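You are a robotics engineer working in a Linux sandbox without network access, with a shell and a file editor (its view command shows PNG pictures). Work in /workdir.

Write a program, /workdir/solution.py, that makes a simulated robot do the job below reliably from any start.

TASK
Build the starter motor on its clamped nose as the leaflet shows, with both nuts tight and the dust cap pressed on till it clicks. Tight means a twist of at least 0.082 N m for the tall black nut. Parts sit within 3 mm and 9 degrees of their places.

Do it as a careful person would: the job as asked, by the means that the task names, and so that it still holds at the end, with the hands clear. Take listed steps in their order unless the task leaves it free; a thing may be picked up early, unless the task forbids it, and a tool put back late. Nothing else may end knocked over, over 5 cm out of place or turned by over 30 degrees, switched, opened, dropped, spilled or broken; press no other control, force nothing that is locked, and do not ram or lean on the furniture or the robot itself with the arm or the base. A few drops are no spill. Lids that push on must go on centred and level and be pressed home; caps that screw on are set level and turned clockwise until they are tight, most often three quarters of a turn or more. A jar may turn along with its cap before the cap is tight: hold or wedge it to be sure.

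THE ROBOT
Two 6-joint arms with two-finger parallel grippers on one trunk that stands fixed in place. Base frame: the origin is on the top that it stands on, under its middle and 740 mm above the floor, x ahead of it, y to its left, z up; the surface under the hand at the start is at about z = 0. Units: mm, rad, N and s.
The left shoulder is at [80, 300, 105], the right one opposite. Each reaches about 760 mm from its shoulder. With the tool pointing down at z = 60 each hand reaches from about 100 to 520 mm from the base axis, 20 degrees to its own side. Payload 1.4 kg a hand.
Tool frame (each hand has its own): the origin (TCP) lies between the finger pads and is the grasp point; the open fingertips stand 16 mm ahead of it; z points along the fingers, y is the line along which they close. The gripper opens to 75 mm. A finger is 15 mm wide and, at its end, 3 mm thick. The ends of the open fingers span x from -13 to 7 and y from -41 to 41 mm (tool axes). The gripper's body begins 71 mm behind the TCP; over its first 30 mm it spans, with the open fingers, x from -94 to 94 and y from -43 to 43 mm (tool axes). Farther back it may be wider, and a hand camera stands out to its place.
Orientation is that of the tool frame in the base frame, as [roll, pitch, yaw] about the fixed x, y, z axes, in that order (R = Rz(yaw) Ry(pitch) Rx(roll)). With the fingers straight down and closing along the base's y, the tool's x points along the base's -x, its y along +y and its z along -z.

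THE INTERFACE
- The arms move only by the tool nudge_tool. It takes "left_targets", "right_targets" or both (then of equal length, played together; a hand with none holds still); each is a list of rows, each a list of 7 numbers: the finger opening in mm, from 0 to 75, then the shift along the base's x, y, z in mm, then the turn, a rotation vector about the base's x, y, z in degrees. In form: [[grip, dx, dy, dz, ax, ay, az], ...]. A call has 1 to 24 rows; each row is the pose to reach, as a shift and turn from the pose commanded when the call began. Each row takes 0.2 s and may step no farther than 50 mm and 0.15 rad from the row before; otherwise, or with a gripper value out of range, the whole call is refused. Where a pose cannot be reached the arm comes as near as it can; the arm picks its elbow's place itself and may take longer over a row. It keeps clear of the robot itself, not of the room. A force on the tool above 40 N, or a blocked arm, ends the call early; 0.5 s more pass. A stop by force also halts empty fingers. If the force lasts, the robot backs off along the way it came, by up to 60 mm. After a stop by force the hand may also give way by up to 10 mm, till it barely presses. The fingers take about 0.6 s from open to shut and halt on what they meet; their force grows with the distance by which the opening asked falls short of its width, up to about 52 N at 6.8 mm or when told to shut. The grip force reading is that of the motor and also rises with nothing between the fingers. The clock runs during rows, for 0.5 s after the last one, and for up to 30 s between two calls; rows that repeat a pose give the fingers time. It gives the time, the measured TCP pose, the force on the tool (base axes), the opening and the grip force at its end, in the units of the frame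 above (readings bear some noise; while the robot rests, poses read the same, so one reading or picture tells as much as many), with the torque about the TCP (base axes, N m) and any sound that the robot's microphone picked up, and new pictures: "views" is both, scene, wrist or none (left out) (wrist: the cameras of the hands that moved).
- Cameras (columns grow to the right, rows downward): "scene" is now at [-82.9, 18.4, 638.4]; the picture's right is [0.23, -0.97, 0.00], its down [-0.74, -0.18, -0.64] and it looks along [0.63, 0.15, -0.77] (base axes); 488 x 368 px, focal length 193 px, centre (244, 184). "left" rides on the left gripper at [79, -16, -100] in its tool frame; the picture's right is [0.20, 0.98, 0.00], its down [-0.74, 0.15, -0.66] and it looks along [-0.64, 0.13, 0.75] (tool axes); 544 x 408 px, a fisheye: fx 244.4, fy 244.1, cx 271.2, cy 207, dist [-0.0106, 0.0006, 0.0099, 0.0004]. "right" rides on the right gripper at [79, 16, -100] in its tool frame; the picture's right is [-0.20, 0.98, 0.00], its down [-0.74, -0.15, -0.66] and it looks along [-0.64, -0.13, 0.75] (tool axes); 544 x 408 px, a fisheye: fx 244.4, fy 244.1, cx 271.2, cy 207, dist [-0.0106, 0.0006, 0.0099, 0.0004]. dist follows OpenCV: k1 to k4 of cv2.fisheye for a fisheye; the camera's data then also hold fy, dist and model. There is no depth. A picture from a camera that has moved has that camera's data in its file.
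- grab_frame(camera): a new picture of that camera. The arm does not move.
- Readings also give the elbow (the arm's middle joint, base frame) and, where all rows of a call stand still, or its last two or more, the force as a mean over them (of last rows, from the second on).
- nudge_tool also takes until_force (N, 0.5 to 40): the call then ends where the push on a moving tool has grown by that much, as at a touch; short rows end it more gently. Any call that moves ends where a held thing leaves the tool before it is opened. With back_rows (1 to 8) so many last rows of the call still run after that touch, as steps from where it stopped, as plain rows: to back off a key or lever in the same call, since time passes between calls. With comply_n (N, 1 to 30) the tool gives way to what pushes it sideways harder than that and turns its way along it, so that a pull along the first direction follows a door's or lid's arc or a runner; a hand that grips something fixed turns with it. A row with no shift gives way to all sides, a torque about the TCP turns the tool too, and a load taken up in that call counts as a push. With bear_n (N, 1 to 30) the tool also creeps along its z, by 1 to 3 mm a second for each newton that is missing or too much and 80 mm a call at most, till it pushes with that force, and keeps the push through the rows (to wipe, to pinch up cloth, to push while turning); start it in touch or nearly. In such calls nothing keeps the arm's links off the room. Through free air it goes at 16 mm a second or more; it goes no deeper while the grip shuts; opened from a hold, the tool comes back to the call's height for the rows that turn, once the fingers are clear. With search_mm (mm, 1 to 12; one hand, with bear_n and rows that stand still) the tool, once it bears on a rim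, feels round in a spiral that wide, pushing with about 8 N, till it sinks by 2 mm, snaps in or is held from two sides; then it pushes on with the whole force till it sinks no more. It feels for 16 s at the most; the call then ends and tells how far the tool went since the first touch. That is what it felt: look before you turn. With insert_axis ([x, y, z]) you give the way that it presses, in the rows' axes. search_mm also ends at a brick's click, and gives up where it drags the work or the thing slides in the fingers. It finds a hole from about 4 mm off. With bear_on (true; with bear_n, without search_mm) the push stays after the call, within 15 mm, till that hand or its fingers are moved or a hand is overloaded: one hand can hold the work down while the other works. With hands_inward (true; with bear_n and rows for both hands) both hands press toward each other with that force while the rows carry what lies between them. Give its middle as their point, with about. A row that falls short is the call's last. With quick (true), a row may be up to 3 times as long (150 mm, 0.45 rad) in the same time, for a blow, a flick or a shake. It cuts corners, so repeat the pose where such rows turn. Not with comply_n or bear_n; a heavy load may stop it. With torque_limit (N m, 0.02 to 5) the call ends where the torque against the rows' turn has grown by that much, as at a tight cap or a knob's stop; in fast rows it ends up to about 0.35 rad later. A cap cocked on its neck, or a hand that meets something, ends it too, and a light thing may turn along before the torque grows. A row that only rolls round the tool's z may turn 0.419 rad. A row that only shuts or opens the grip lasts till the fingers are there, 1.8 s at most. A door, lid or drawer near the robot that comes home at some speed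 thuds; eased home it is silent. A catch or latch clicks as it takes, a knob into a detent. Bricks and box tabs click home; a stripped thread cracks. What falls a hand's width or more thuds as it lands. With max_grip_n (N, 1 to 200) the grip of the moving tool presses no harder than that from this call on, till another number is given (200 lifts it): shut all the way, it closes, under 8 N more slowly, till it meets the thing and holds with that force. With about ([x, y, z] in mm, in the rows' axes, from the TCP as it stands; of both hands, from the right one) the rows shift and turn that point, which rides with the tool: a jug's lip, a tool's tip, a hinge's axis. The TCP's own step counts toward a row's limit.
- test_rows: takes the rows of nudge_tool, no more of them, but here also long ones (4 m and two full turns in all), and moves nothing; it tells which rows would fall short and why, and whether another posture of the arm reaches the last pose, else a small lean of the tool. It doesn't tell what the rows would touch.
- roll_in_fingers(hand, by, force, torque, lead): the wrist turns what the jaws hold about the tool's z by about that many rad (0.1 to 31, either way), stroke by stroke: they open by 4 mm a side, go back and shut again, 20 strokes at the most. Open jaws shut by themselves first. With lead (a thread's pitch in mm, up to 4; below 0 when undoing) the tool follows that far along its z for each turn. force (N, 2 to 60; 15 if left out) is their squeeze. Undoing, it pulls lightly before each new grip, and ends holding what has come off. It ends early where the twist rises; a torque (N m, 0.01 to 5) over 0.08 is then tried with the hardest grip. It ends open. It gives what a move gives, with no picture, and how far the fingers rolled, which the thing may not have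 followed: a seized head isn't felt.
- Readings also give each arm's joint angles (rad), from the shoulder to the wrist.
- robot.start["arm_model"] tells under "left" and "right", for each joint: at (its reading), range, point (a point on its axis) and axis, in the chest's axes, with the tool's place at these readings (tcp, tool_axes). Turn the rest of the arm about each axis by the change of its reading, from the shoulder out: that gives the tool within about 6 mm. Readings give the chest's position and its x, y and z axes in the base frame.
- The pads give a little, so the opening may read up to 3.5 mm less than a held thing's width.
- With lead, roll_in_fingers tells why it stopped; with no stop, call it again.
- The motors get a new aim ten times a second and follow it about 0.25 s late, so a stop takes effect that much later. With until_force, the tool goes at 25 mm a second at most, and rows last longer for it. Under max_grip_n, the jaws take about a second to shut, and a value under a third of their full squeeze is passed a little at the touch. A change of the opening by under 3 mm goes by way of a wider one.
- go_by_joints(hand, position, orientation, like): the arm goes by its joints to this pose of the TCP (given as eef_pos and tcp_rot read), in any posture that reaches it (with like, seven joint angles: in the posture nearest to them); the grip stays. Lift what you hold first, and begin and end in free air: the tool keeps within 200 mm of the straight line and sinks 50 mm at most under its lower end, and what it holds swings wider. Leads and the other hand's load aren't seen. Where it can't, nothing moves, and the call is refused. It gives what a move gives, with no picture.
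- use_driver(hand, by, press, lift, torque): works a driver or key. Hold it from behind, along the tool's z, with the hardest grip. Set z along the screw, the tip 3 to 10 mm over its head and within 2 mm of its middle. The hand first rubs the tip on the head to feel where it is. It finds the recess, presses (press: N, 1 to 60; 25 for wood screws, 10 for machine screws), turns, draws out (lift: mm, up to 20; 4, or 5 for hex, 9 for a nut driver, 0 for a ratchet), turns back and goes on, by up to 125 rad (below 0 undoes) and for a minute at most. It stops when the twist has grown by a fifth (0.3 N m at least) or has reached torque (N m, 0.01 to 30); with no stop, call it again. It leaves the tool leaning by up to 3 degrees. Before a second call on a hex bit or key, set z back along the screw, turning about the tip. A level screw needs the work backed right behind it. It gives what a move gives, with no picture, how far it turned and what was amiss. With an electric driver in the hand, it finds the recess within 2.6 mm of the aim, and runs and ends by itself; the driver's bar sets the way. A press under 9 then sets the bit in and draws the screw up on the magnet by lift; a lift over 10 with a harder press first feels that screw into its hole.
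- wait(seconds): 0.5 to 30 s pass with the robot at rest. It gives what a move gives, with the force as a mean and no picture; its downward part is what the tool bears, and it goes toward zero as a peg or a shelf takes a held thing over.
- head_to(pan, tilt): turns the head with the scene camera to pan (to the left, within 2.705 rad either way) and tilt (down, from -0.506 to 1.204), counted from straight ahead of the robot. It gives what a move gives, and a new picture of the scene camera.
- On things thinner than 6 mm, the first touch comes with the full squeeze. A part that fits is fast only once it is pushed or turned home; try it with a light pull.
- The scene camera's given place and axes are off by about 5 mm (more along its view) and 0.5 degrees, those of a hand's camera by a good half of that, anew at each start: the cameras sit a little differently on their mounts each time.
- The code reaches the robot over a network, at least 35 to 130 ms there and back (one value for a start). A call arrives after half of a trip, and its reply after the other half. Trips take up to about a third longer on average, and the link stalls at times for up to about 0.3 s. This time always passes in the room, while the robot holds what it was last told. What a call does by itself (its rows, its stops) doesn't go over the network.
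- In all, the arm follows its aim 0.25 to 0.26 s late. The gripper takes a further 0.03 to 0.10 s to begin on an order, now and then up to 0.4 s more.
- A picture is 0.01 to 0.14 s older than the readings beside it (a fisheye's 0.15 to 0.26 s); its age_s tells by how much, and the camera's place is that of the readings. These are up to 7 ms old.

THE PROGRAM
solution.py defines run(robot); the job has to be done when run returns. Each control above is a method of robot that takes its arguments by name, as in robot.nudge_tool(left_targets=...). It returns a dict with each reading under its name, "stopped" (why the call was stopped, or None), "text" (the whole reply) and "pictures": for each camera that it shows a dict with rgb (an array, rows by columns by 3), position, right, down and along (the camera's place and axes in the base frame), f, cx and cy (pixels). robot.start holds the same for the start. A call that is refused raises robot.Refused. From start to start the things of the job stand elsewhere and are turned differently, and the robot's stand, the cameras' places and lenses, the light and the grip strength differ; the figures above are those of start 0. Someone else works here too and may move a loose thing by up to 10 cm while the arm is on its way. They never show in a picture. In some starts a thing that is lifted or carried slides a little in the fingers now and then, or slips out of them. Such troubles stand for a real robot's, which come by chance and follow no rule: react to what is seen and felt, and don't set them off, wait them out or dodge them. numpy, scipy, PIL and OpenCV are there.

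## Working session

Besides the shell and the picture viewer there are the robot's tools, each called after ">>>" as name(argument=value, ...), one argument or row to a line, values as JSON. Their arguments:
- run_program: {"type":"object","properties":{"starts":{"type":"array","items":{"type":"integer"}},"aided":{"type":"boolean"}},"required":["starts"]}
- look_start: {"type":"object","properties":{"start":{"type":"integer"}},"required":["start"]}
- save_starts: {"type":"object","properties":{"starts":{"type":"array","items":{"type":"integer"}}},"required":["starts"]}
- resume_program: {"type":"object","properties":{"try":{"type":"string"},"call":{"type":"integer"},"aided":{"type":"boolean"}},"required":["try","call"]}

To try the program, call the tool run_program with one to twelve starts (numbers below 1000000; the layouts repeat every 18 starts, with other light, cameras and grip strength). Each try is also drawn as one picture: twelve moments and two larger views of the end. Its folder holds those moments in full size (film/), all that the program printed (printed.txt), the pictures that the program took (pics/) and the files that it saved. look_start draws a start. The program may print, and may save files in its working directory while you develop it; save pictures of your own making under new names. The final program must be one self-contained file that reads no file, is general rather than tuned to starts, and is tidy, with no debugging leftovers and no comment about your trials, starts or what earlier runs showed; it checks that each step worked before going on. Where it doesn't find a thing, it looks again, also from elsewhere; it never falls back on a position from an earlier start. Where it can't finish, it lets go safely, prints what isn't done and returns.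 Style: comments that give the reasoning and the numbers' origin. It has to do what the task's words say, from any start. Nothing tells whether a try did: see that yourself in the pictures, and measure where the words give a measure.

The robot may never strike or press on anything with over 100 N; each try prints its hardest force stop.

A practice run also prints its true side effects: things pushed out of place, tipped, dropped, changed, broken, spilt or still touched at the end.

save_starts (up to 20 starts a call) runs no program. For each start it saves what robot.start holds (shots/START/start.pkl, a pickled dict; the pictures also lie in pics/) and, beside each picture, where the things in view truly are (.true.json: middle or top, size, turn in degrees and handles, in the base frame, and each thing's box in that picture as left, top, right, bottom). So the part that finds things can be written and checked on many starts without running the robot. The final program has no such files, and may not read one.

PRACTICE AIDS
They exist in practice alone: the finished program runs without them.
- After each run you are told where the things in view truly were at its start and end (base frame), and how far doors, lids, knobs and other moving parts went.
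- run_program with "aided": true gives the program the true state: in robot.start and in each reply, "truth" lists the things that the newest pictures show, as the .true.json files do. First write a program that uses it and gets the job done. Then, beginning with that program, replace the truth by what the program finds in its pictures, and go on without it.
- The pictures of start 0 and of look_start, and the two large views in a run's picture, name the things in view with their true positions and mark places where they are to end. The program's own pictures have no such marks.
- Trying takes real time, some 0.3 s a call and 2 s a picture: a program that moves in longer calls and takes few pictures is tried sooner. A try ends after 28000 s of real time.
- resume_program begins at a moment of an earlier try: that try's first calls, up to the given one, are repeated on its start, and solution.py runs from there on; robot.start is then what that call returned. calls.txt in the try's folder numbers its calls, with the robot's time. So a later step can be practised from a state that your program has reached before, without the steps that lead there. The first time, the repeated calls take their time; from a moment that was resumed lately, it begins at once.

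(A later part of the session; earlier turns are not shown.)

View /workdir/tmp/a.png

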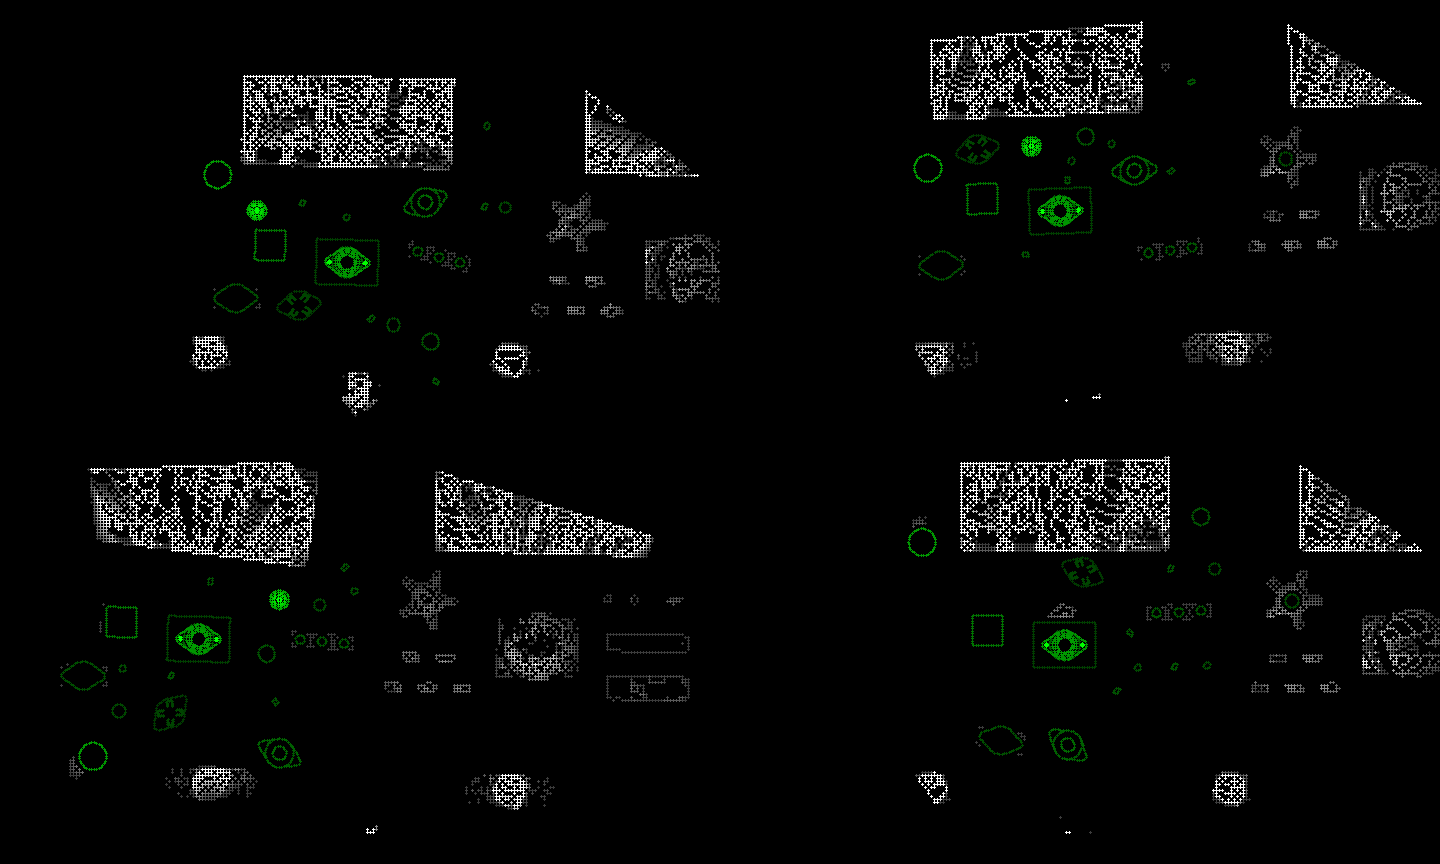

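```bash
cd /workdir/dev; wc -l src/*.py; cat src/a_geometry.py src/b_shapes.py
```

```text
  214 src/a_geometry.py
  134 src/b_shapes.py
   99 src/c_parts.py
  218 src/d_views.py
  134 src/e_fit.py
  103 src/f_find.py
  902 total
"""Builds the starter motor on its clamped nose.

The arms read their own pose only to about a centimetre, while the parts fit with half a
millimetre of play. So the program first calibrates both arms on the mottled bench top and maps
it, and from then on steers by the hand cameras: outline models of the part and of the motor are
fitted to the same picture, and the hand makes good the difference. Touch tells how deep a part
went. Lengths are in mm and angles in rad; a pose is a 4x4 matrix in the frame of the map, whose
plane z = 0 is the bench top.
"""
import itertools

import cv2
import numpy as np
from scipy.spatial import ConvexHull
from scipy.spatial.transform import Rotation

# ---------------------------------------------------------------------------------------------
# Poses
# ---------------------------------------------------------------------------------------------
X, Y, Z = 0, 1, 2
DEG = np.pi / 180


def shift(x=0.0, y=0.0, z=0.0):
    """A translation; arrays give a stack of poses, here and in the functions below."""
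    pose = np.tile(np.eye(4), np.broadcast(x, y, z).shape + (1, 1))
    pose[..., X, 3], pose[..., Y, 3], pose[..., Z, 3] = x, y, z
    return pose


def turn(axis, angle):
    pose = np.tile(np.eye(4), np.shape(angle) + (1, 1))
    i, j = (axis + 1) % 3, (axis + 2) % 3
    pose[..., i, i] = pose[..., j, j] = np.cos(angle)
    pose[..., j, i] = np.sin(angle)
    pose[..., i, j] = -pose[..., j, i]
    return pose


def inverse(pose):
    return np.linalg.inv(pose)


def apply(pose, points):
    return np.asarray(points, float) @ pose[:3, :3].T + pose[:3, 3]


def from_vector(vector):
    """The pose for a shift and a rotation vector."""
    pose = shift(*vector[:3])
    pose[:3, :3] = cv2.Rodrigues(np.array(vector[3:], float))[0]
    return pose


def difference(to, start):
    """Shift and rotation vector, in the map's axes, that lead from one pose to another."""
    rotation = to[..., :3, :3] @ np.swapaxes(start[..., :3, :3], -1, -2)
    return np.concatenate([to[..., :3, 3] - start[..., :3, 3],
                           Rotation.from_matrix(rotation).as_rotvec()], -1)


def moved(pose, step):
    """The reverse of difference()."""
    return shift(*pose[:3, 3]) @ from_vector(step) @ shift(*-pose[:3, 3]) @ pose


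def length(vectors):
    return np.linalg.norm(vectors, axis=-1)


def unit(vectors):
    return vectors / (length(vectors)[..., None] + 1e-12)


def yaw_of(pose):
    return np.arctan2(pose[Y, X], pose[X, X])


def tilt_of(pose):
    return np.arccos(np.clip(pose[Z, Z], -1, 1))


def hand_pose(heading, lean):
    """Fingers down, their tips swung toward the heading by the lean; the camera trails."""
    return turn(Z, heading) @ turn(Y, np.pi - lean)


# ---------------------------------------------------------------------------------------------
# Kinematics. The lengths and ranges are those of robot.start["arm_model"], restated for the
# arm stretched straight up, so that both arms share them.
# ---------------------------------------------------------------------------------------------
SHOULDER = np.array([60.1, 300.0, 105.0])
AXES = (Z, Y, Y, Y, X, Z)
LINKS = shift([20.2, 0, -60, 0, 0, 44.05], 0, [0, 264, 244.8, 73.9, 0, 166.35])
JOINT_MIN = np.array([-2.583, -1.536, 0.035, -1.536, -1.536, -2.059])
JOINT_MAX = np.array([2.583, 2.059, 3.054, 1.536, 1.536, 2.059])


def chain(base, joints):
    """The frames at the six joints and, last, that of the tool."""
    frames = [np.broadcast_to(base, joints.shape[:-1] + (4, 4))]
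    for i, axis in enumerate(AXES):
        frames.append(frames[-1] @ turn(axis, joints[..., i]) @ LINKS[i])
    return np.stack(frames, -3)


def solve_joints(base, tool):
    """Joint angles for a tool pose, elbow up; NaN beyond the arm's length.

    The last two axes meet in the plane of the arm, which leaves a planar two-link problem."""
    wrist = inverse(base) @ tool @ inverse(LINKS[5])
    swing = np.arctan2(wrist[..., Y, 3], wrist[..., X, 3])
    wrist = inverse(LINKS[0]) @ turn(Z, -swing) @ wrist
    pitch = np.arctan2(wrist[..., X, Z], wrist[..., Z, Z]) % (2 * np.pi)
    out = wrist[..., X, 3] - LINKS[3, Z, 3] * np.sin(pitch)
    up = wrist[..., Z, 3] - LINKS[3, Z, 3] * np.cos(pitch)
    upper, fore = length(LINKS[1:3, :3, 3])
    with np.errstate(invalid="ignore"):
        bend = np.arccos((out ** 2 + up ** 2 - upper ** 2 - fore ** 2) / (2 * upper * fore))
    shoulder = np.arctan2(out, up) - np.arctan2(fore * np.sin(bend), upper + fore * np.cos(bend))
    elbow = bend - np.arctan2(LINKS[2, X, 3], LINKS[2, Z, 3])
    return np.stack([swing, shoulder, elbow, pitch - shoulder - elbow,
                     -np.arcsin(np.clip(wrist[..., Y, Z], -1, 1)),
                     np.arctan2(wrist[..., Y, X], wrist[..., Y, Y])], -1)


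def joint_margin(joints):
    margin = np.minimum(joints - JOINT_MIN, JOINT_MAX - joints).min(-1)
    return np.nan_to_num(margin, nan=-1.0)


def gravity_torques(joints):
    """N m on each joint, for rough link masses; the calibration scales their effect."""
    frames = chain(np.eye(4), joints)
    at = frames[:, :3, 3]
    centres = np.vstack([(at[:5] + at[1:6]) / 2, apply(frames[6], [-25, 0, -95])])
    weights = np.outer([0, 1.3, 0.9, 0.46, 0.37, 0.8], [0, 0, -9.81e-3])
    return np.array([np.cross(centres[i:] - at[i], weights[i:]).sum(0) @ frames[i, :3, axis]
                     for i, axis in enumerate(AXES)])


class ArmModel:
    """Where an arm truly is, given its readings.

    Its errors: zero offsets of the joints, the seat of the base, the seat of the camera, the
    joints' give per N m, and the slack of the wrist joints, which falls to the loaded side."""
    OFFSET, BASE, MOUNT, GIVE, SLACK = (slice(i, i + 6) for i in range(0, 30, 6))
    USUAL = np.r_[np.zeros(6), 0, 0, 0, 0, -0.015, 0, np.zeros(6),
                  0, 0.0007, 0.0003, 0.0037, 0.002, 0.002, 0, 0, 0, [0.0023] * 3]
    SPREAD = np.r_[0.025, 0.01, 0.01, 0.025, 0.025, 0.025, 2, 2, 2, 0.006, 0.006, 0,
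                   [2.5] * 3, [0.003] * 3, 0, 0.0003, 0.0003, [0.0015] * 3, 0, 0, 0, [0.001] * 3]
    # What no calibration removes: above all the first joint's slack, which gravity doesn't load.
    SCATTER = np.array([0.0022, 0.0008, 0.0008, 0.001, 0.0015, 0.0015])

    def __init__(self, side, mount):
        self.nominal_base = shift(*SHOULDER * (1, 1 if side == "left" else -1, 1))
        self.nominal_mount = mount
        self.errors = self.USUAL.copy()
        self.doubt = np.diag(self.SPREAD)       # columns: the errors' one-sigma directions

    def base(self, errors=None):
        return self.nominal_base @ from_vector((self.errors if errors is None else errors)[self.BASE])

    def mount(self, errors=None):
        return self.nominal_mount @ from_vector((self.errors if errors is None else errors)[self.MOUNT])

    def bend(self, torques, errors):
        return (errors[self.OFFSET] + errors[self.GIVE] * torques
                + errors[self.SLACK] * np.tanh(torques / 0.1))

    def true_joints(self, read):
        return read + self.bend(gravity_torques(read), self.errors)

    def read_joints(self, true):
        guess = true - self.errors[self.OFFSET]
        return true - self.bend(gravity_torques(guess), self.errors)

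    def camera(self, read, scatter=0.0):
        return chain(self.base(), self.true_joints(read) + scatter)[6] @ self.mount()

    def camera_doubt(self, read):
        """How the camera moves for one sigma of each doubt, and then of each joint's scatter."""
        small = 1e-3
        torques = gravity_torques(read)
        trials = self.errors + small * np.vstack([self.doubt.T, np.zeros((6, len(self.errors)))])
        joints = np.array([read + self.bend(torques, errors) for errors in trials])
        joints[-6:] += small * np.diag(self.SCATTER)
        tools = chain(np.array([self.base(errors) for errors in trials]), joints)[:, 6]
        cameras = tools @ np.array([self.mount(errors) for errors in trials])
        return difference(cameras, self.camera(read)).T / small


class Lens:
    """OpenCV's fisheye model."""

    def __init__(self, picture):
        self.focal = np.array([picture["f"], picture["fy"]])
        self.centre = np.array([picture["cx"], picture["cy"]])
        self.stretch = np.r_[picture["dist"][::-1], 1]

    def project(self, points):
        radius = np.hypot(points[..., X], points[..., Y]) + 1e-9
        angle = np.arctan2(radius, points[..., Z])
        scale = angle * np.polyval(self.stretch, angle ** 2) / radius
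        return points[..., :2] * scale[..., None] * self.focal + self.centre

    def rays(self, pixels):
        flat = (pixels - self.centre) / self.focal
        angle = radius = length(flat)
        for _ in range(6):
            angle = radius / np.polyval(self.stretch, angle ** 2)
        return np.concatenate([unit(flat) * np.sin(angle)[..., None], np.cos(angle)[..., None]], -1)


# ---------------------------------------------------------------------------------------------
# Shapes
# ---------------------------------------------------------------------------------------------
class Solid:
    """A convex body."""

    def __init__(self, corners):
        self.corners = np.array(corners, float)
        planes = np.unique(ConvexHull(self.corners).equations.round(5), axis=0)
        self.normals, self.offsets = planes[:, :3].T, planes[:, 3]
        self.low, self.high = self.corners.min(0), self.corners.max(0)

    def distance(self, points):
        """Never more than the true distance; negative inside."""
        return (points @ self.normals + self.offsets).max(-1)

    def crossing(self, points, eye):
        """At which fractions of their way the lines from the points to the eye enter and leave."""
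        rate = (eye - points) @ self.normals + 1e-9
        at = -(points @ self.normals + self.offsets + 0.03) / rate
        return np.where(rate < 0, at, 0).max(1).clip(0), np.where(rate > 0, at, 1).min(1)

    def hides(self, points, eye):
        return np.less(*self.crossing(points, eye))


def block(xs, ys, zs):
    return list(itertools.product(xs, ys, zs))


def outline(circles, count):
    """Corners of the convex line round some circles (x, y, radius), counter-clockwise."""
    circles = np.array(circles, float)
    angles = (np.arange(count) + 0.01) * 2 * np.pi / count
    outward = np.c_[np.cos(angles), np.sin(angles)]
    touched = circles[(outward @ circles[:, :2].T + circles[:, 2]).argmax(1)]
    corners = touched[:, :2] + touched[:, 2:] * outward
    return corners[length(corners - np.roll(corners, 1, 0)) > 1e-6]


def along_outline(circles, spacing, z):
    """Evenly spaced points on that line at the height z, and its directions there."""
    corners = outline(circles, 120)
    corners = np.c_[corners, np.full(len(corners), z)]
    sides = np.roll(corners, -1, 0) - corners
    run = np.r_[0, np.cumsum(length(sides))]
    count = max(6, round(run[-1] / spacing))
    places = (np.arange(count) + 0.5) * run[-1] / count
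    side = np.searchsorted(run, places) - 1
    return corners[side] + unit(sides[side]) * (places - run[side])[:, None], unit(sides[side])


class Prism(Solid):
    """An upright prism round some circles, with round holes. A bare number stands for a circle
    about the axis; marks are the radii of rings that show on its top."""

    def __init__(self, circles, bottom, top, holes=(), marks=(), chamfer=0.0, show_foot=True, show_rim=True):
        self.circles = np.array([(0, 0, circles)] if np.isscalar(circles) else circles, float)
        self.holes = [(0, 0, hole) if np.isscalar(hole) else hole for hole in holes]
        self.bottom, self.top, self.show_rim = bottom, top, show_rim
        self.rim = outline(self.circles, 120)
        super().__init__([(*corner, z) for corner in outline(self.circles, 24) for z in (bottom, top)])
        self.spacing = np.clip(length(self.high - self.low) / 35, 0.8, 3)
        self.width = np.ptp(self.corners @ self.normals[:, abs(self.normals[Z]) < 0.5], axis=0).min()
        rim = self.circles - (0, 0, chamfer)
        lines = [(rim, top - chamfer, 1, 1), (rim, bottom + chamfer, 1, -1)][:show_rim * (1 + show_foot)]
        lines += [([hole], z, -1, up) for hole in self.holes for z, up in ((top, 1), (bottom, -1))]
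        lines += [([(0, 0, mark)], top, 0, 1) for mark in marks]
        rows = [np.zeros((0, 10))]
        for line, z, outward, up in lines:
            points, directions = along_outline(line, self.spacing, z)
            rows.append(np.c_[points, directions, outward * np.cross(directions, [0, 0, 1]),
                              np.full(len(points), up)])
        self.points, self.directions, self.wall_normals, self.up = np.split(np.vstack(rows), [3, 6, 9], 1)

    def hides(self, points, eye):
        crossings = self.crossing(points, eye)
        hidden = np.less(*crossings)
        ends = np.array([points + (eye - points) * at[:, None] for at in crossings])
        for *centre, radius in self.holes:
            hidden &= length(ends[..., :2] - centre).max(0) > radius + 0.03
        return hidden

    def edges(self, eye):
        """Points on its edges and contour as seen from the eye, and the lines' directions."""
        if length(eye) > 150 * self.width:          # under two pixels wide
            return np.zeros((2, 0, 3))
        sight = eye - self.points
        # Where a wall looks thinner than about four pixels, its crease blurs into the contour.
        crease = ((sight * self.wall_normals).sum(1) > 0) & (sight[:, Z] * self.up[:, 0] > 0)
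        thin = (self.top - self.bottom) * (sight * self.wall_normals).sum(1) < 0.015 * length(sight) ** 2
        uprights = self.rim
        if self.circles[0, 2] > 0:
            spokes = self.rim - eye[:2]
            ahead = spokes.mean(0)
            bearing = np.arctan2(spokes @ (-ahead[Y], ahead[X]), spokes @ ahead)
            uprights = self.rim[[bearing.argmin(), bearing.argmax()]]
        heights = np.arange(self.bottom + 1, self.top - 0.9, self.spacing) if self.show_rim else []
        walls = np.c_[np.repeat(uprights, len(heights), 0), np.tile(heights, len(uprights))]
        keep = ~(crease & thin)
        return (np.vstack([self.points[keep], walls]),
                np.vstack([self.directions[keep], np.tile([0, 0, 1.0], (len(walls), 1))]))

    def skin(self):
        """Points on its wall, some 5 mm apart, to keep the hand away from."""
        heights = np.linspace(self.top, self.bottom, 1 + int((self.top - self.bottom + 2) / 6))
        return np.vstack([along_outline(self.circles, 5, z)[0] for z in heights])


STUD = 36.0     # from the motor's axis to either stud, along the x of the nose


def at_studs(radius):
    return [(STUD, 0, radius), (-STUD, 0, radius)]


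def flange(radius, ear):
    return [(0, 0, radius)] + at_studs(ear)


def rectangle(xs, ys, angle=0.0):
    return apply(turn(Z, angle), block(xs, ys, [0]))


def hand_solids(gap, mount):
    """The fingers, the gripper's body, its motor and the camera on its stalk, in tool axes."""
    finger = np.array(block((-6, 6), (0, 2.5), [16]) + block([7], (0, 26), [-60])
                      + block([-83], (0, 12), [-60])) + (0, gap / 2, 0)
    motor = [(*corner, z) for corner in outline([(-44, 0, 34)], 8) for z in (-90, -200)]
    camera = [*apply(mount, block((-10, 10), (-10, 10), (-22, -1))), *block([-20], (-8, 8), (-135, -115))]
    return [Solid(finger), Solid(finger * (1, -1, 1)), Solid(block((-94, 8), (-44, 44), (-92, -60))),
            Solid(motor), Solid(camera)]
```

```bash
cd /workdir/dev; cat src/c_parts.py src/d_views.py
```

```text
# ---------------------------------------------------------------------------------------------
# The parts. Sizes and colours were measured in close pictures. Each stands on z = 0 the way up
# that it goes in.
# ---------------------------------------------------------------------------------------------
class Kind:
    """What a part looks like.

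    paint:    the ranges of lightness, warmth and greenness (see TONES) of its telling colour
    share:    how much of the part shows that colour, at the least
    level:    the height at which the colour lies, if not half way up
    symmetry: how often it repeats round its axis; 0 if it is round
    rack:     what it is laid out on, and how high"""

    def __init__(self, name, prisms, paint=None, share=0.65, level=None, symmetry=0, rack=None):
        self.name, self.prisms, self.share, self.symmetry, self.rack = name, prisms, share, symmetry, rack
        self.paint = paint
        corners = np.vstack([prism.corners for prism in prisms])
        self.hull = corners[ConvexHull(corners).vertices]
        self.height = corners[:, Z].max()
        self.radius = length(corners[:, :2]).max()
        self.middle = np.array([0, 0, self.height / 2])
        self.mark = self.middle if level is None else np.array([0, 0, level])
        self.size = length(corners - self.middle).max()
        self.skin = np.vstack([prism.skin() for prism in prisms])

    def painted(self, tones):
        low, high = np.transpose(self.paint)
        return cv2.inRange(np.float32(tones), low, high) > 0

    def rests(self):
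        """The ways that it can rest on the bench, with its colour over the origin; usual ones first."""
        poses = [shift(z=self.rack[1])] if self.rack else []
        poses.append(np.eye(4))
        if self.height > 1.5 * self.radius and self is not NOSE:
            for roll in [0] + [np.pi / 2] * (self.symmetry == 2):
                lying = turn(Y, np.pi / 2) @ turn(Z, roll) @ shift(*-self.mark)
                poses.append(shift(z=-apply(lying, self.hull)[:, Z].min()) @ lying)
        return poses


BRUSH_ANGLES = np.array([45, 135, 225, 315]) * DEG
BRUSH_HOLDER = [((12.2, 24.5), (4.45, 5.75)), ((12.2, 24.5), (-5.75, -4.45)), ((23.2, 24.5), (-4.45, 4.45))]
HEXAGON = [(6.9 * np.sin(angle), 6.9 * np.cos(angle), 0) for angle in np.arange(6) * 60 * DEG]

PEG = Kind("peg", [Prism(5.5, 0, 14), Prism(2.5, 14, 17)])
GASKET_REST = Kind("gasket rest", [Prism(rectangle((-46, 46), (-20, 20)), 0, 11)])
HOLDER = Kind("armature holder", [Prism(rectangle((-30, 30), (-30, 30)), 0, 32, [5.1])],
              [(-0.25, 0.4), (0.5, 0.9), (0, 0.1)], level=32, symmetry=4)
NOSE = Kind("nose", [Prism(rectangle((-62, 62), (-45, 45)), 0, 6), Prism(30, 6, 22),
                     Prism(24, 22, 48, [5.1], show_foot=False), Prism(flange(28.6, 8.3), 44, 50, [14]),
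                     Prism(19.2, 50, 53, [14]), Prism(15, 48, 53, [13.2], show_rim=False),
                     *(Prism([stud], 50, 144) for stud in at_studs(2.75))],
            [(-1.3, -0.1), (-0.45, -0.15), (-0.06, 0.01)], share=0.1, level=6, symmetry=2)
LARGE_BEARING = Kind("large black bearing", [Prism(13, 0, 10, [5.4], [7.2, 10.7], 0.3)],
                     [(-1.6, -0.2), (-0.03, 0.08), (-0.04, 0.01)], share=0.2, level=9)
GASKET = Kind("green starter gasket", [Prism(flange(28.1, 7.6), 0, 2, [20.6, *at_studs(3.4)])],
              [(-1, 0.5), (-0.3, 0.4), (0.15, 0.7)], symmetry=2, rack=(GASKET_REST, 11))
ARMATURE = Kind("starter armature", [Prism(4.7, 0, 28), Prism(14, 28, 71, show_rim=False),
                                     Prism(18.7, 35.4, 58.7), Prism(9.9, 72, 86, show_foot=False),
                                     Prism(3.75, 87, 107, show_foot=False)],
                [(-1.3, 0.6), (0.3, 1.4), (-0.35, -0.1)], share=0.5, level=66)
CAN = Kind("black magnet can", [Prism(27, 0, 50, [20.3])], [(-4, -0.6), (-0.15, 0.1), (-0.08, 0.08)])
PLATE = Kind("brown brush plate", [Prism(flange(28.6, 7.7), 0, 3, [11, *at_studs(3.3)]),
                                   *(Prism(rectangle(*wall, angle), 3, 9)
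                                     for angle in BRUSH_ANGLES for wall in BRUSH_HOLDER)],
             [(-1.2, 0.1), (0.4, 1.1), (-0.12, 0.15)], symmetry=2)
BRUSH = Kind("carbon brush", [Prism(rectangle((-5.9, 5.9), (-3.9, 3.9)), 0, 14.8)],
             [(-1.9, -0.3), (0.075, 0.26), (-0.08, 0)], share=0.45, symmetry=2)
RED_WASHER = Kind("red thrust washer", [Prism(8.9, 0, 2, [4.25])],
                  [(-0.9, 0.3), (0.35, 1), (-0.5, -0.17)], rack=(PEG, 14))
COVER = Kind("alloy end cover", [Prism(28.5, 0, 19, [4.7]), Prism(flange(28.5, 9), 19, 23, [4.7, *at_studs(3.3)]),
                                 Prism(13.5, 23, 26.5, [11.6])],
             [(0.08, 0.9), (0, 0.11), (-0.03, 0.01)], level=23, symmetry=2)
SMALL_BEARING = Kind("small blue bearing", [Prism(11, 0, 9, [4.3], [6.2, 8.65], 0.3)],
                     [(-0.6, 0.5), (-0.9, -0.1), (-0.16, -0.03)], share=0.5, level=9)
WASHER = Kind("steel stud washer", [Prism(8.35, 0, 2, [3.5])],
              [(0.1, 1), (0, 0.25), (-0.03, 0.02)], share=0.45, rack=(PEG, 14))
NUT = Kind("tall black nut", [Prism(HEXAGON, 0, 11, [3.15])],
           [(-3, -0.5), (-0.16, 0.06), (-0.07, 0.04)], share=0.45, symmetry=6)
CAP = Kind("orange dust cap", [Prism(16.4, 0, 13.5)], [(-1.6, 0.3), (0.95, 2.6), (-0.14, 0.25)])


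class Thing:
    def __init__(self, kind, pose):
        self.kind, self.pose = kind, pose

    @property
    def middle(self):
        return apply(self.pose, self.kind.middle)

    @property
    def skin(self):
        return apply(self.pose, self.kind.skin)

    def distance(self, points):
        points = apply(inverse(self.pose), points)
        return np.min([prism.distance(points) for prism in self.kind.prisms], 0)


# ---------------------------------------------------------------------------------------------
# Pictures, and calibration on the bench top
# ---------------------------------------------------------------------------------------------
MAP_LOW, MAP_HIGH = np.array([-96.0, -720.0]), np.array([768.0, 720.0])    # all within reach
# Lightness, warmth (red over blue) and greenness, from the logarithms of red, green and blue.
# Shading and exposure change only the first; a colour cast adds a constant to the others.
TONES = np.float32([[1 / 3, 1 / 3, 1 / 3], [1, 0, -1], [-0.5, 1, -0.5]])


def map_grid(cell, z=0.0):
    """The middles of the map's cells, indexed by x, then y."""
    xs, ys = (np.arange(low + cell / 2, high, cell) for low, high in zip(MAP_LOW, MAP_HIGH))
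    return np.stack(np.broadcast_arrays(xs[:, None], ys, z), -1)


def blur(image, sigma):
    image = np.asarray(image, np.float32)
    if sigma < 8:
        return cv2.GaussianBlur(image, (0, 0), sigma)
    small = cv2.resize(image, None, fx=0.25, fy=0.25, interpolation=cv2.INTER_AREA)
    return cv2.resize(blur(small, sigma / 4), image.shape[1::-1])


def grown(mask, cells):
    """The mask, grown by so many cells or, below zero, shrunk."""
    disc = cv2.getStructuringElement(cv2.MORPH_ELLIPSE, (2 * abs(cells) + 1,) * 2)
    return (cv2.dilate if cells > 0 else cv2.erode)(mask.astype(np.uint8), disc) > 0


def sample(image, pixels, how=cv2.INTER_LINEAR):
    """The image's values at a 2-D array of pixel positions; zero outside it."""
    return cv2.remap(image, pixels.astype(np.float32), None, how)


def camera_pose(picture):
    pose = shift(*picture["position"])
    axes = np.array([picture[axis] for axis in ("right", "down", "along")]).T
    pose[:3, :3] = Rotation.from_matrix(axes).as_matrix()
    return pose


def edge_field(rgb):
    """The direction across the picture's edges as (cos, sin) of twice its angle, times up to 100
    for a clear edge. In clutter it averages to nothing."""
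    image = blur(rgb, 0.6)
    across, down = (cv2.Sobel(image, -1, *order, scale=1 / 8) for order in ((1, 0), (0, 1)))
    energy = (across ** 2 + down ** 2).sum(2)
    field = np.dstack([(across ** 2 - down ** 2).sum(2), 2 * (across * down).sum(2)])
    return (100 * field / (cv2.dilate(energy, np.ones((3, 3))) + 40)[..., None]).astype(np.int8)


class View:
    """A hand camera's picture and the best estimate of where it was taken."""

    def __init__(self, picture, model, gap):
        self.rgb = np.ascontiguousarray(picture["rgb"])
        self.lens, self.model, self.gap = Lens(picture), model, gap
        self.read = solve_joints(model.nominal_base, camera_pose(picture) @ inverse(model.nominal_mount))
        self.pose = model.camera(self.read)
        self.hand = hand_solids(gap, model.nominal_mount)[:4]
        self.clear = self.clear_pixels(margin=6).astype(np.uint8)
        self.tones = self.bench = None
        self.edges = edge_field(self.rgb)

    @property
    def eye(self):
        return self.pose[:3, 3]

    @property
    def tool(self):
        return self.pose @ inverse(self.model.mount())

    def project(self, points):
        return self.lens.project(apply(inverse(self.pose), points))

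    def clear_pixels(self, margin):
        """The pixels inside the image circle that the hand doesn't cover."""
        step = 4
        rows, columns = self.rgb.shape[:2]
        pixels = np.stack(np.meshgrid(np.arange(1.5, columns, step), np.arange(1.5, rows, step)), -1)
        mount = self.model.mount()
        far = apply(mount, 500 * self.lens.rays(pixels.reshape(-1, 2)))
        covered = np.any([solid.hides(far, mount[:3, 3]) for solid in self.hand], 0)
        covered = covered.reshape(pixels.shape[:2]) | (length(pixels - self.lens.centre) > columns / 2)
        return ~grown(np.kron(covered, np.ones((step, step), bool)), margin)

    def sees(self, points):
        pixels = self.project(points).reshape(1, -1, 2)
        return sample(self.clear, pixels, cv2.INTER_NEAREST).reshape(np.shape(points)[:-1]) > 0

    def raw_tones(self):
        return cv2.transform(np.log(blur(self.rgb, 0.8) + 4), TONES)

    def find_bench(self, tint):
        """Marks the pixels that show bare bench, and restates the tones as against the bench's.

        The bench's warmth varies by about 0.015; that of the greyest part lies 0.06 above it."""
        tones = self.raw_tones() - np.float32([0, *tint])
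        bench = (self.clear > 0) & (abs(tones[..., 1]) < 0.035) & (abs(tones[..., 2]) < 0.02)
        tones[..., 0] -= np.median(tones[bench if bench.sum() > 500 else self.clear > 0, 0])
        bench = grown(bench & (abs(tones[..., 0] + 0.15) < 0.5), -1)[..., None]
        tones -= blur(tones * bench, 20) / (blur(bench[..., 0], 20)[..., None] + 0.01)
        self.tones = tones.astype(np.float16)
        self.bench = (self.clear > 0) & (abs(tones + (0.1, 0, 0)) < (0.35, 0.04, 0.025)).all(2)

    def ground_pixels(self, cell, z=0.0):
        """Where the map's cells show in the picture, and how many mm a pixel spans there."""
        coarse = map_grid(6, z)
        size = ((MAP_HIGH - MAP_LOW)[::-1] / cell).round().astype(int)
        grain = length(coarse - self.eye) ** 2 / max(self.eye[Z] - z, 1) / self.lens.focal[0]
        return (cv2.resize(self.project(coarse).astype(np.float32), size),
                cv2.resize(grain.astype(np.float32), size))

    def texture(self, cell, rough):
        """The bench's mottling seen from straight above, and its sharpness (zero if unseen).

        A rough match may use the low things on the bench too, which show from farther off."""
        bench = grown(self.bench, -1)
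        mask = grown(grown(bench, 24), -24) & self.clear if rough else grown(grown(bench, 3), -6)
        pixels, grain = self.ground_pixels(cell)
        seen = (sample(mask.astype(np.uint8), pixels, cv2.INTER_NEAREST) > 0) & (grain < 1.9 * cell)
        tones = self.tones.astype(np.float32).clip(-0.3, 0.3)
        shade = sample(blur(tones[..., 0] - tones[..., 1], 0.4 * cell / grain.min()), pixels) * seen
        fine, broad = (blur(shade, sigma) / (blur(seen, sigma) + 1e-4) for sigma in (0.9, 4.5))
        return (128 + 900 * (fine - broad) * seen).clip(0, 255).astype(np.uint8), seen / grain


def best_match(image, patch):
    """The offset of the patch from the middle of the image, in cells; None if it isn't there."""
    scores = cv2.matchTemplate(image, patch, cv2.TM_CCOEFF_NORMED)
    i, j = np.unravel_index(scores.argmax(), scores.shape)
    if scores[i, j] < 0.62 or min(i, j) == 0 or max(i, j) == len(scores) - 1:
        return None
    near = scores[i - 1:i + 2, j - 1:j + 2].astype(float)
    twist = (near[0, 0] + near[2, 2] - near[0, 2] - near[2, 0]) / 4
    curvature = np.array([[near[:, 1] @ (1, -2, 1), twist], [twist, near[1] @ (1, -2, 1)]])
    if np.linalg.det(curvature) < 0.05 * np.trace(curvature) ** 2 + 1e-9:       # a mere line
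        return None
    slope = np.array([near[2, 1] - near[0, 1], near[1, 2] - near[1, 0]]) / 2
    return np.array([i, j]) - len(scores) // 2 - np.linalg.solve(curvature, slope)


def match_textures(views, cell, search):
    """Spots of the bench seen in two views: the two views' numbers and the rays to each spot."""
    half, reach = 13, round(search / cell)
    spots = np.argwhere(np.ones(map_grid(cell * half).shape[:2])) * half
    images, sharpness = [], []
    for view in views:
        image, sharp = view.texture(cell, rough=search > 20)
        whole = cv2.blur(np.float32(sharp > 0), (2 * half + 1,) * 2) > 0.85
        images.append(np.pad(image, half + reach, constant_values=128))
        sharpness.append((sharp * whole)[spots[:, 0], spots[:, 1]])
    pairs, cells = [], []
    for spot, sharp in zip(spots, np.transpose(sharpness)):
        first, *others = np.argsort(-sharp)[:max(1, np.count_nonzero(sharp))]
        window = tuple(slice(start, start + 2 * (half + reach) + 1) for start in spot)
        for other in others:
            offset = best_match(images[other][window], images[first][window][reach:-reach, reach:-reach])
            if offset is not None:
                pairs.append((first, other))
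                cells.append((spot, spot + offset))
    pairs = np.array(pairs, int).reshape(-1, 2)
    ground = np.pad(MAP_LOW + (np.reshape(cells, (-1, 2, 2)) + 0.5) * cell, ((0, 0), (0, 0), (0, 1)))
    poses = np.array([view.pose for view in views])[pairs]
    return pairs, np.einsum("nkji,nkj->nki", poses[..., :3, :3], ground - poses[..., :3, 3])


def calibrate(views, passes):
    """Adjusts the arms' errors and the views' places till they agree on the bench's mottling.

    Each pass gives the size of a cell, how far to search and the error to expect of a match."""
    models = list(dict.fromkeys(view.model for view in views))
    priors = [model.errors for model in models]
    size = len(ArmModel.USUAL)
    shared = np.arange(size * len(models)).reshape(-1, size)
    own = shared.size + np.arange(6 * len(views)).reshape(-1, 6)
    unknowns = np.zeros(shared.size + own.size)
    information = np.eye(len(unknowns))
    effects = np.zeros((len(views), 6, len(unknowns)))
    for cell, search, error in passes:
        for view, effect, columns in zip(views, effects, own):
            effect[:, np.r_[shared[models.index(view.model)], columns]] = view.model.camera_doubt(view.read)
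        pairs, rays = match_textures(views, cell, search)
        if len(pairs) < 6:
            break
        for tolerance in np.geomspace(max(search / 2, error), error, 7):
            poses = np.array([view.pose for view in views])[pairs]
            sight = np.einsum("nkij,nkj->nki", poses[..., :3, :3], rays)
            sight *= -poses[..., Z, 3:] / sight[..., Z:]
            ground = poses[..., :2, 3] + sight[..., :2]
            misses = ground[:, 0] - ground[:, 1]
            slide = np.eye(3)[:2] - sight[..., :2, None] / sight[..., Z:, None] * (0, 0, 1)
            slopes = np.zeros((len(pairs), 2, len(views), 6))
            for end, sign in enumerate((1, -1)):
                slopes[np.arange(len(pairs)), :, pairs[:, end]] = sign * np.concatenate(
                    [slide[:, end], np.cross(sight[:, end, None], slide[:, end])], -1)
            weights = np.repeat(1 / error / (1 + (length(misses) / tolerance) ** 2), 2)
            slopes = slopes.reshape(len(weights), -1) * weights[:, None]
            effect = effects.reshape(-1, len(unknowns))
            information = np.eye(len(unknowns)) + effect.T @ (slopes.T @ slopes) @ effect
            gradient = unknowns + effect.T @ (slopes.T @ (misses.ravel() * weights))
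            unknowns -= np.linalg.solve(information, gradient)
            for model, prior, columns in zip(models, priors, shared):
                model.errors = prior + model.doubt @ unknowns[columns]
            for view, columns in zip(views, own):
                view.pose = view.model.camera(view.read, ArmModel.SCATTER * unknowns[columns])
    for model, columns in zip(models, shared):
        model.doubt = model.doubt @ np.linalg.cholesky(inverse(information)[np.ix_(columns, columns)])


def bench_tint(views):
    """The bench's warmth and greenness in one camera: it fills most of the space before the robot."""
    ground = map_grid(12).reshape(-1, 3)
    ground = ground[(abs(ground[:, :2] - (290, 0)) < (150, 300)).all(1)]
    tones = [sample(view.raw_tones(), view.project(ground)[None])[0, view.sees(ground)] for view in views]
    return np.median(np.vstack(tones), 0)[1:]
```

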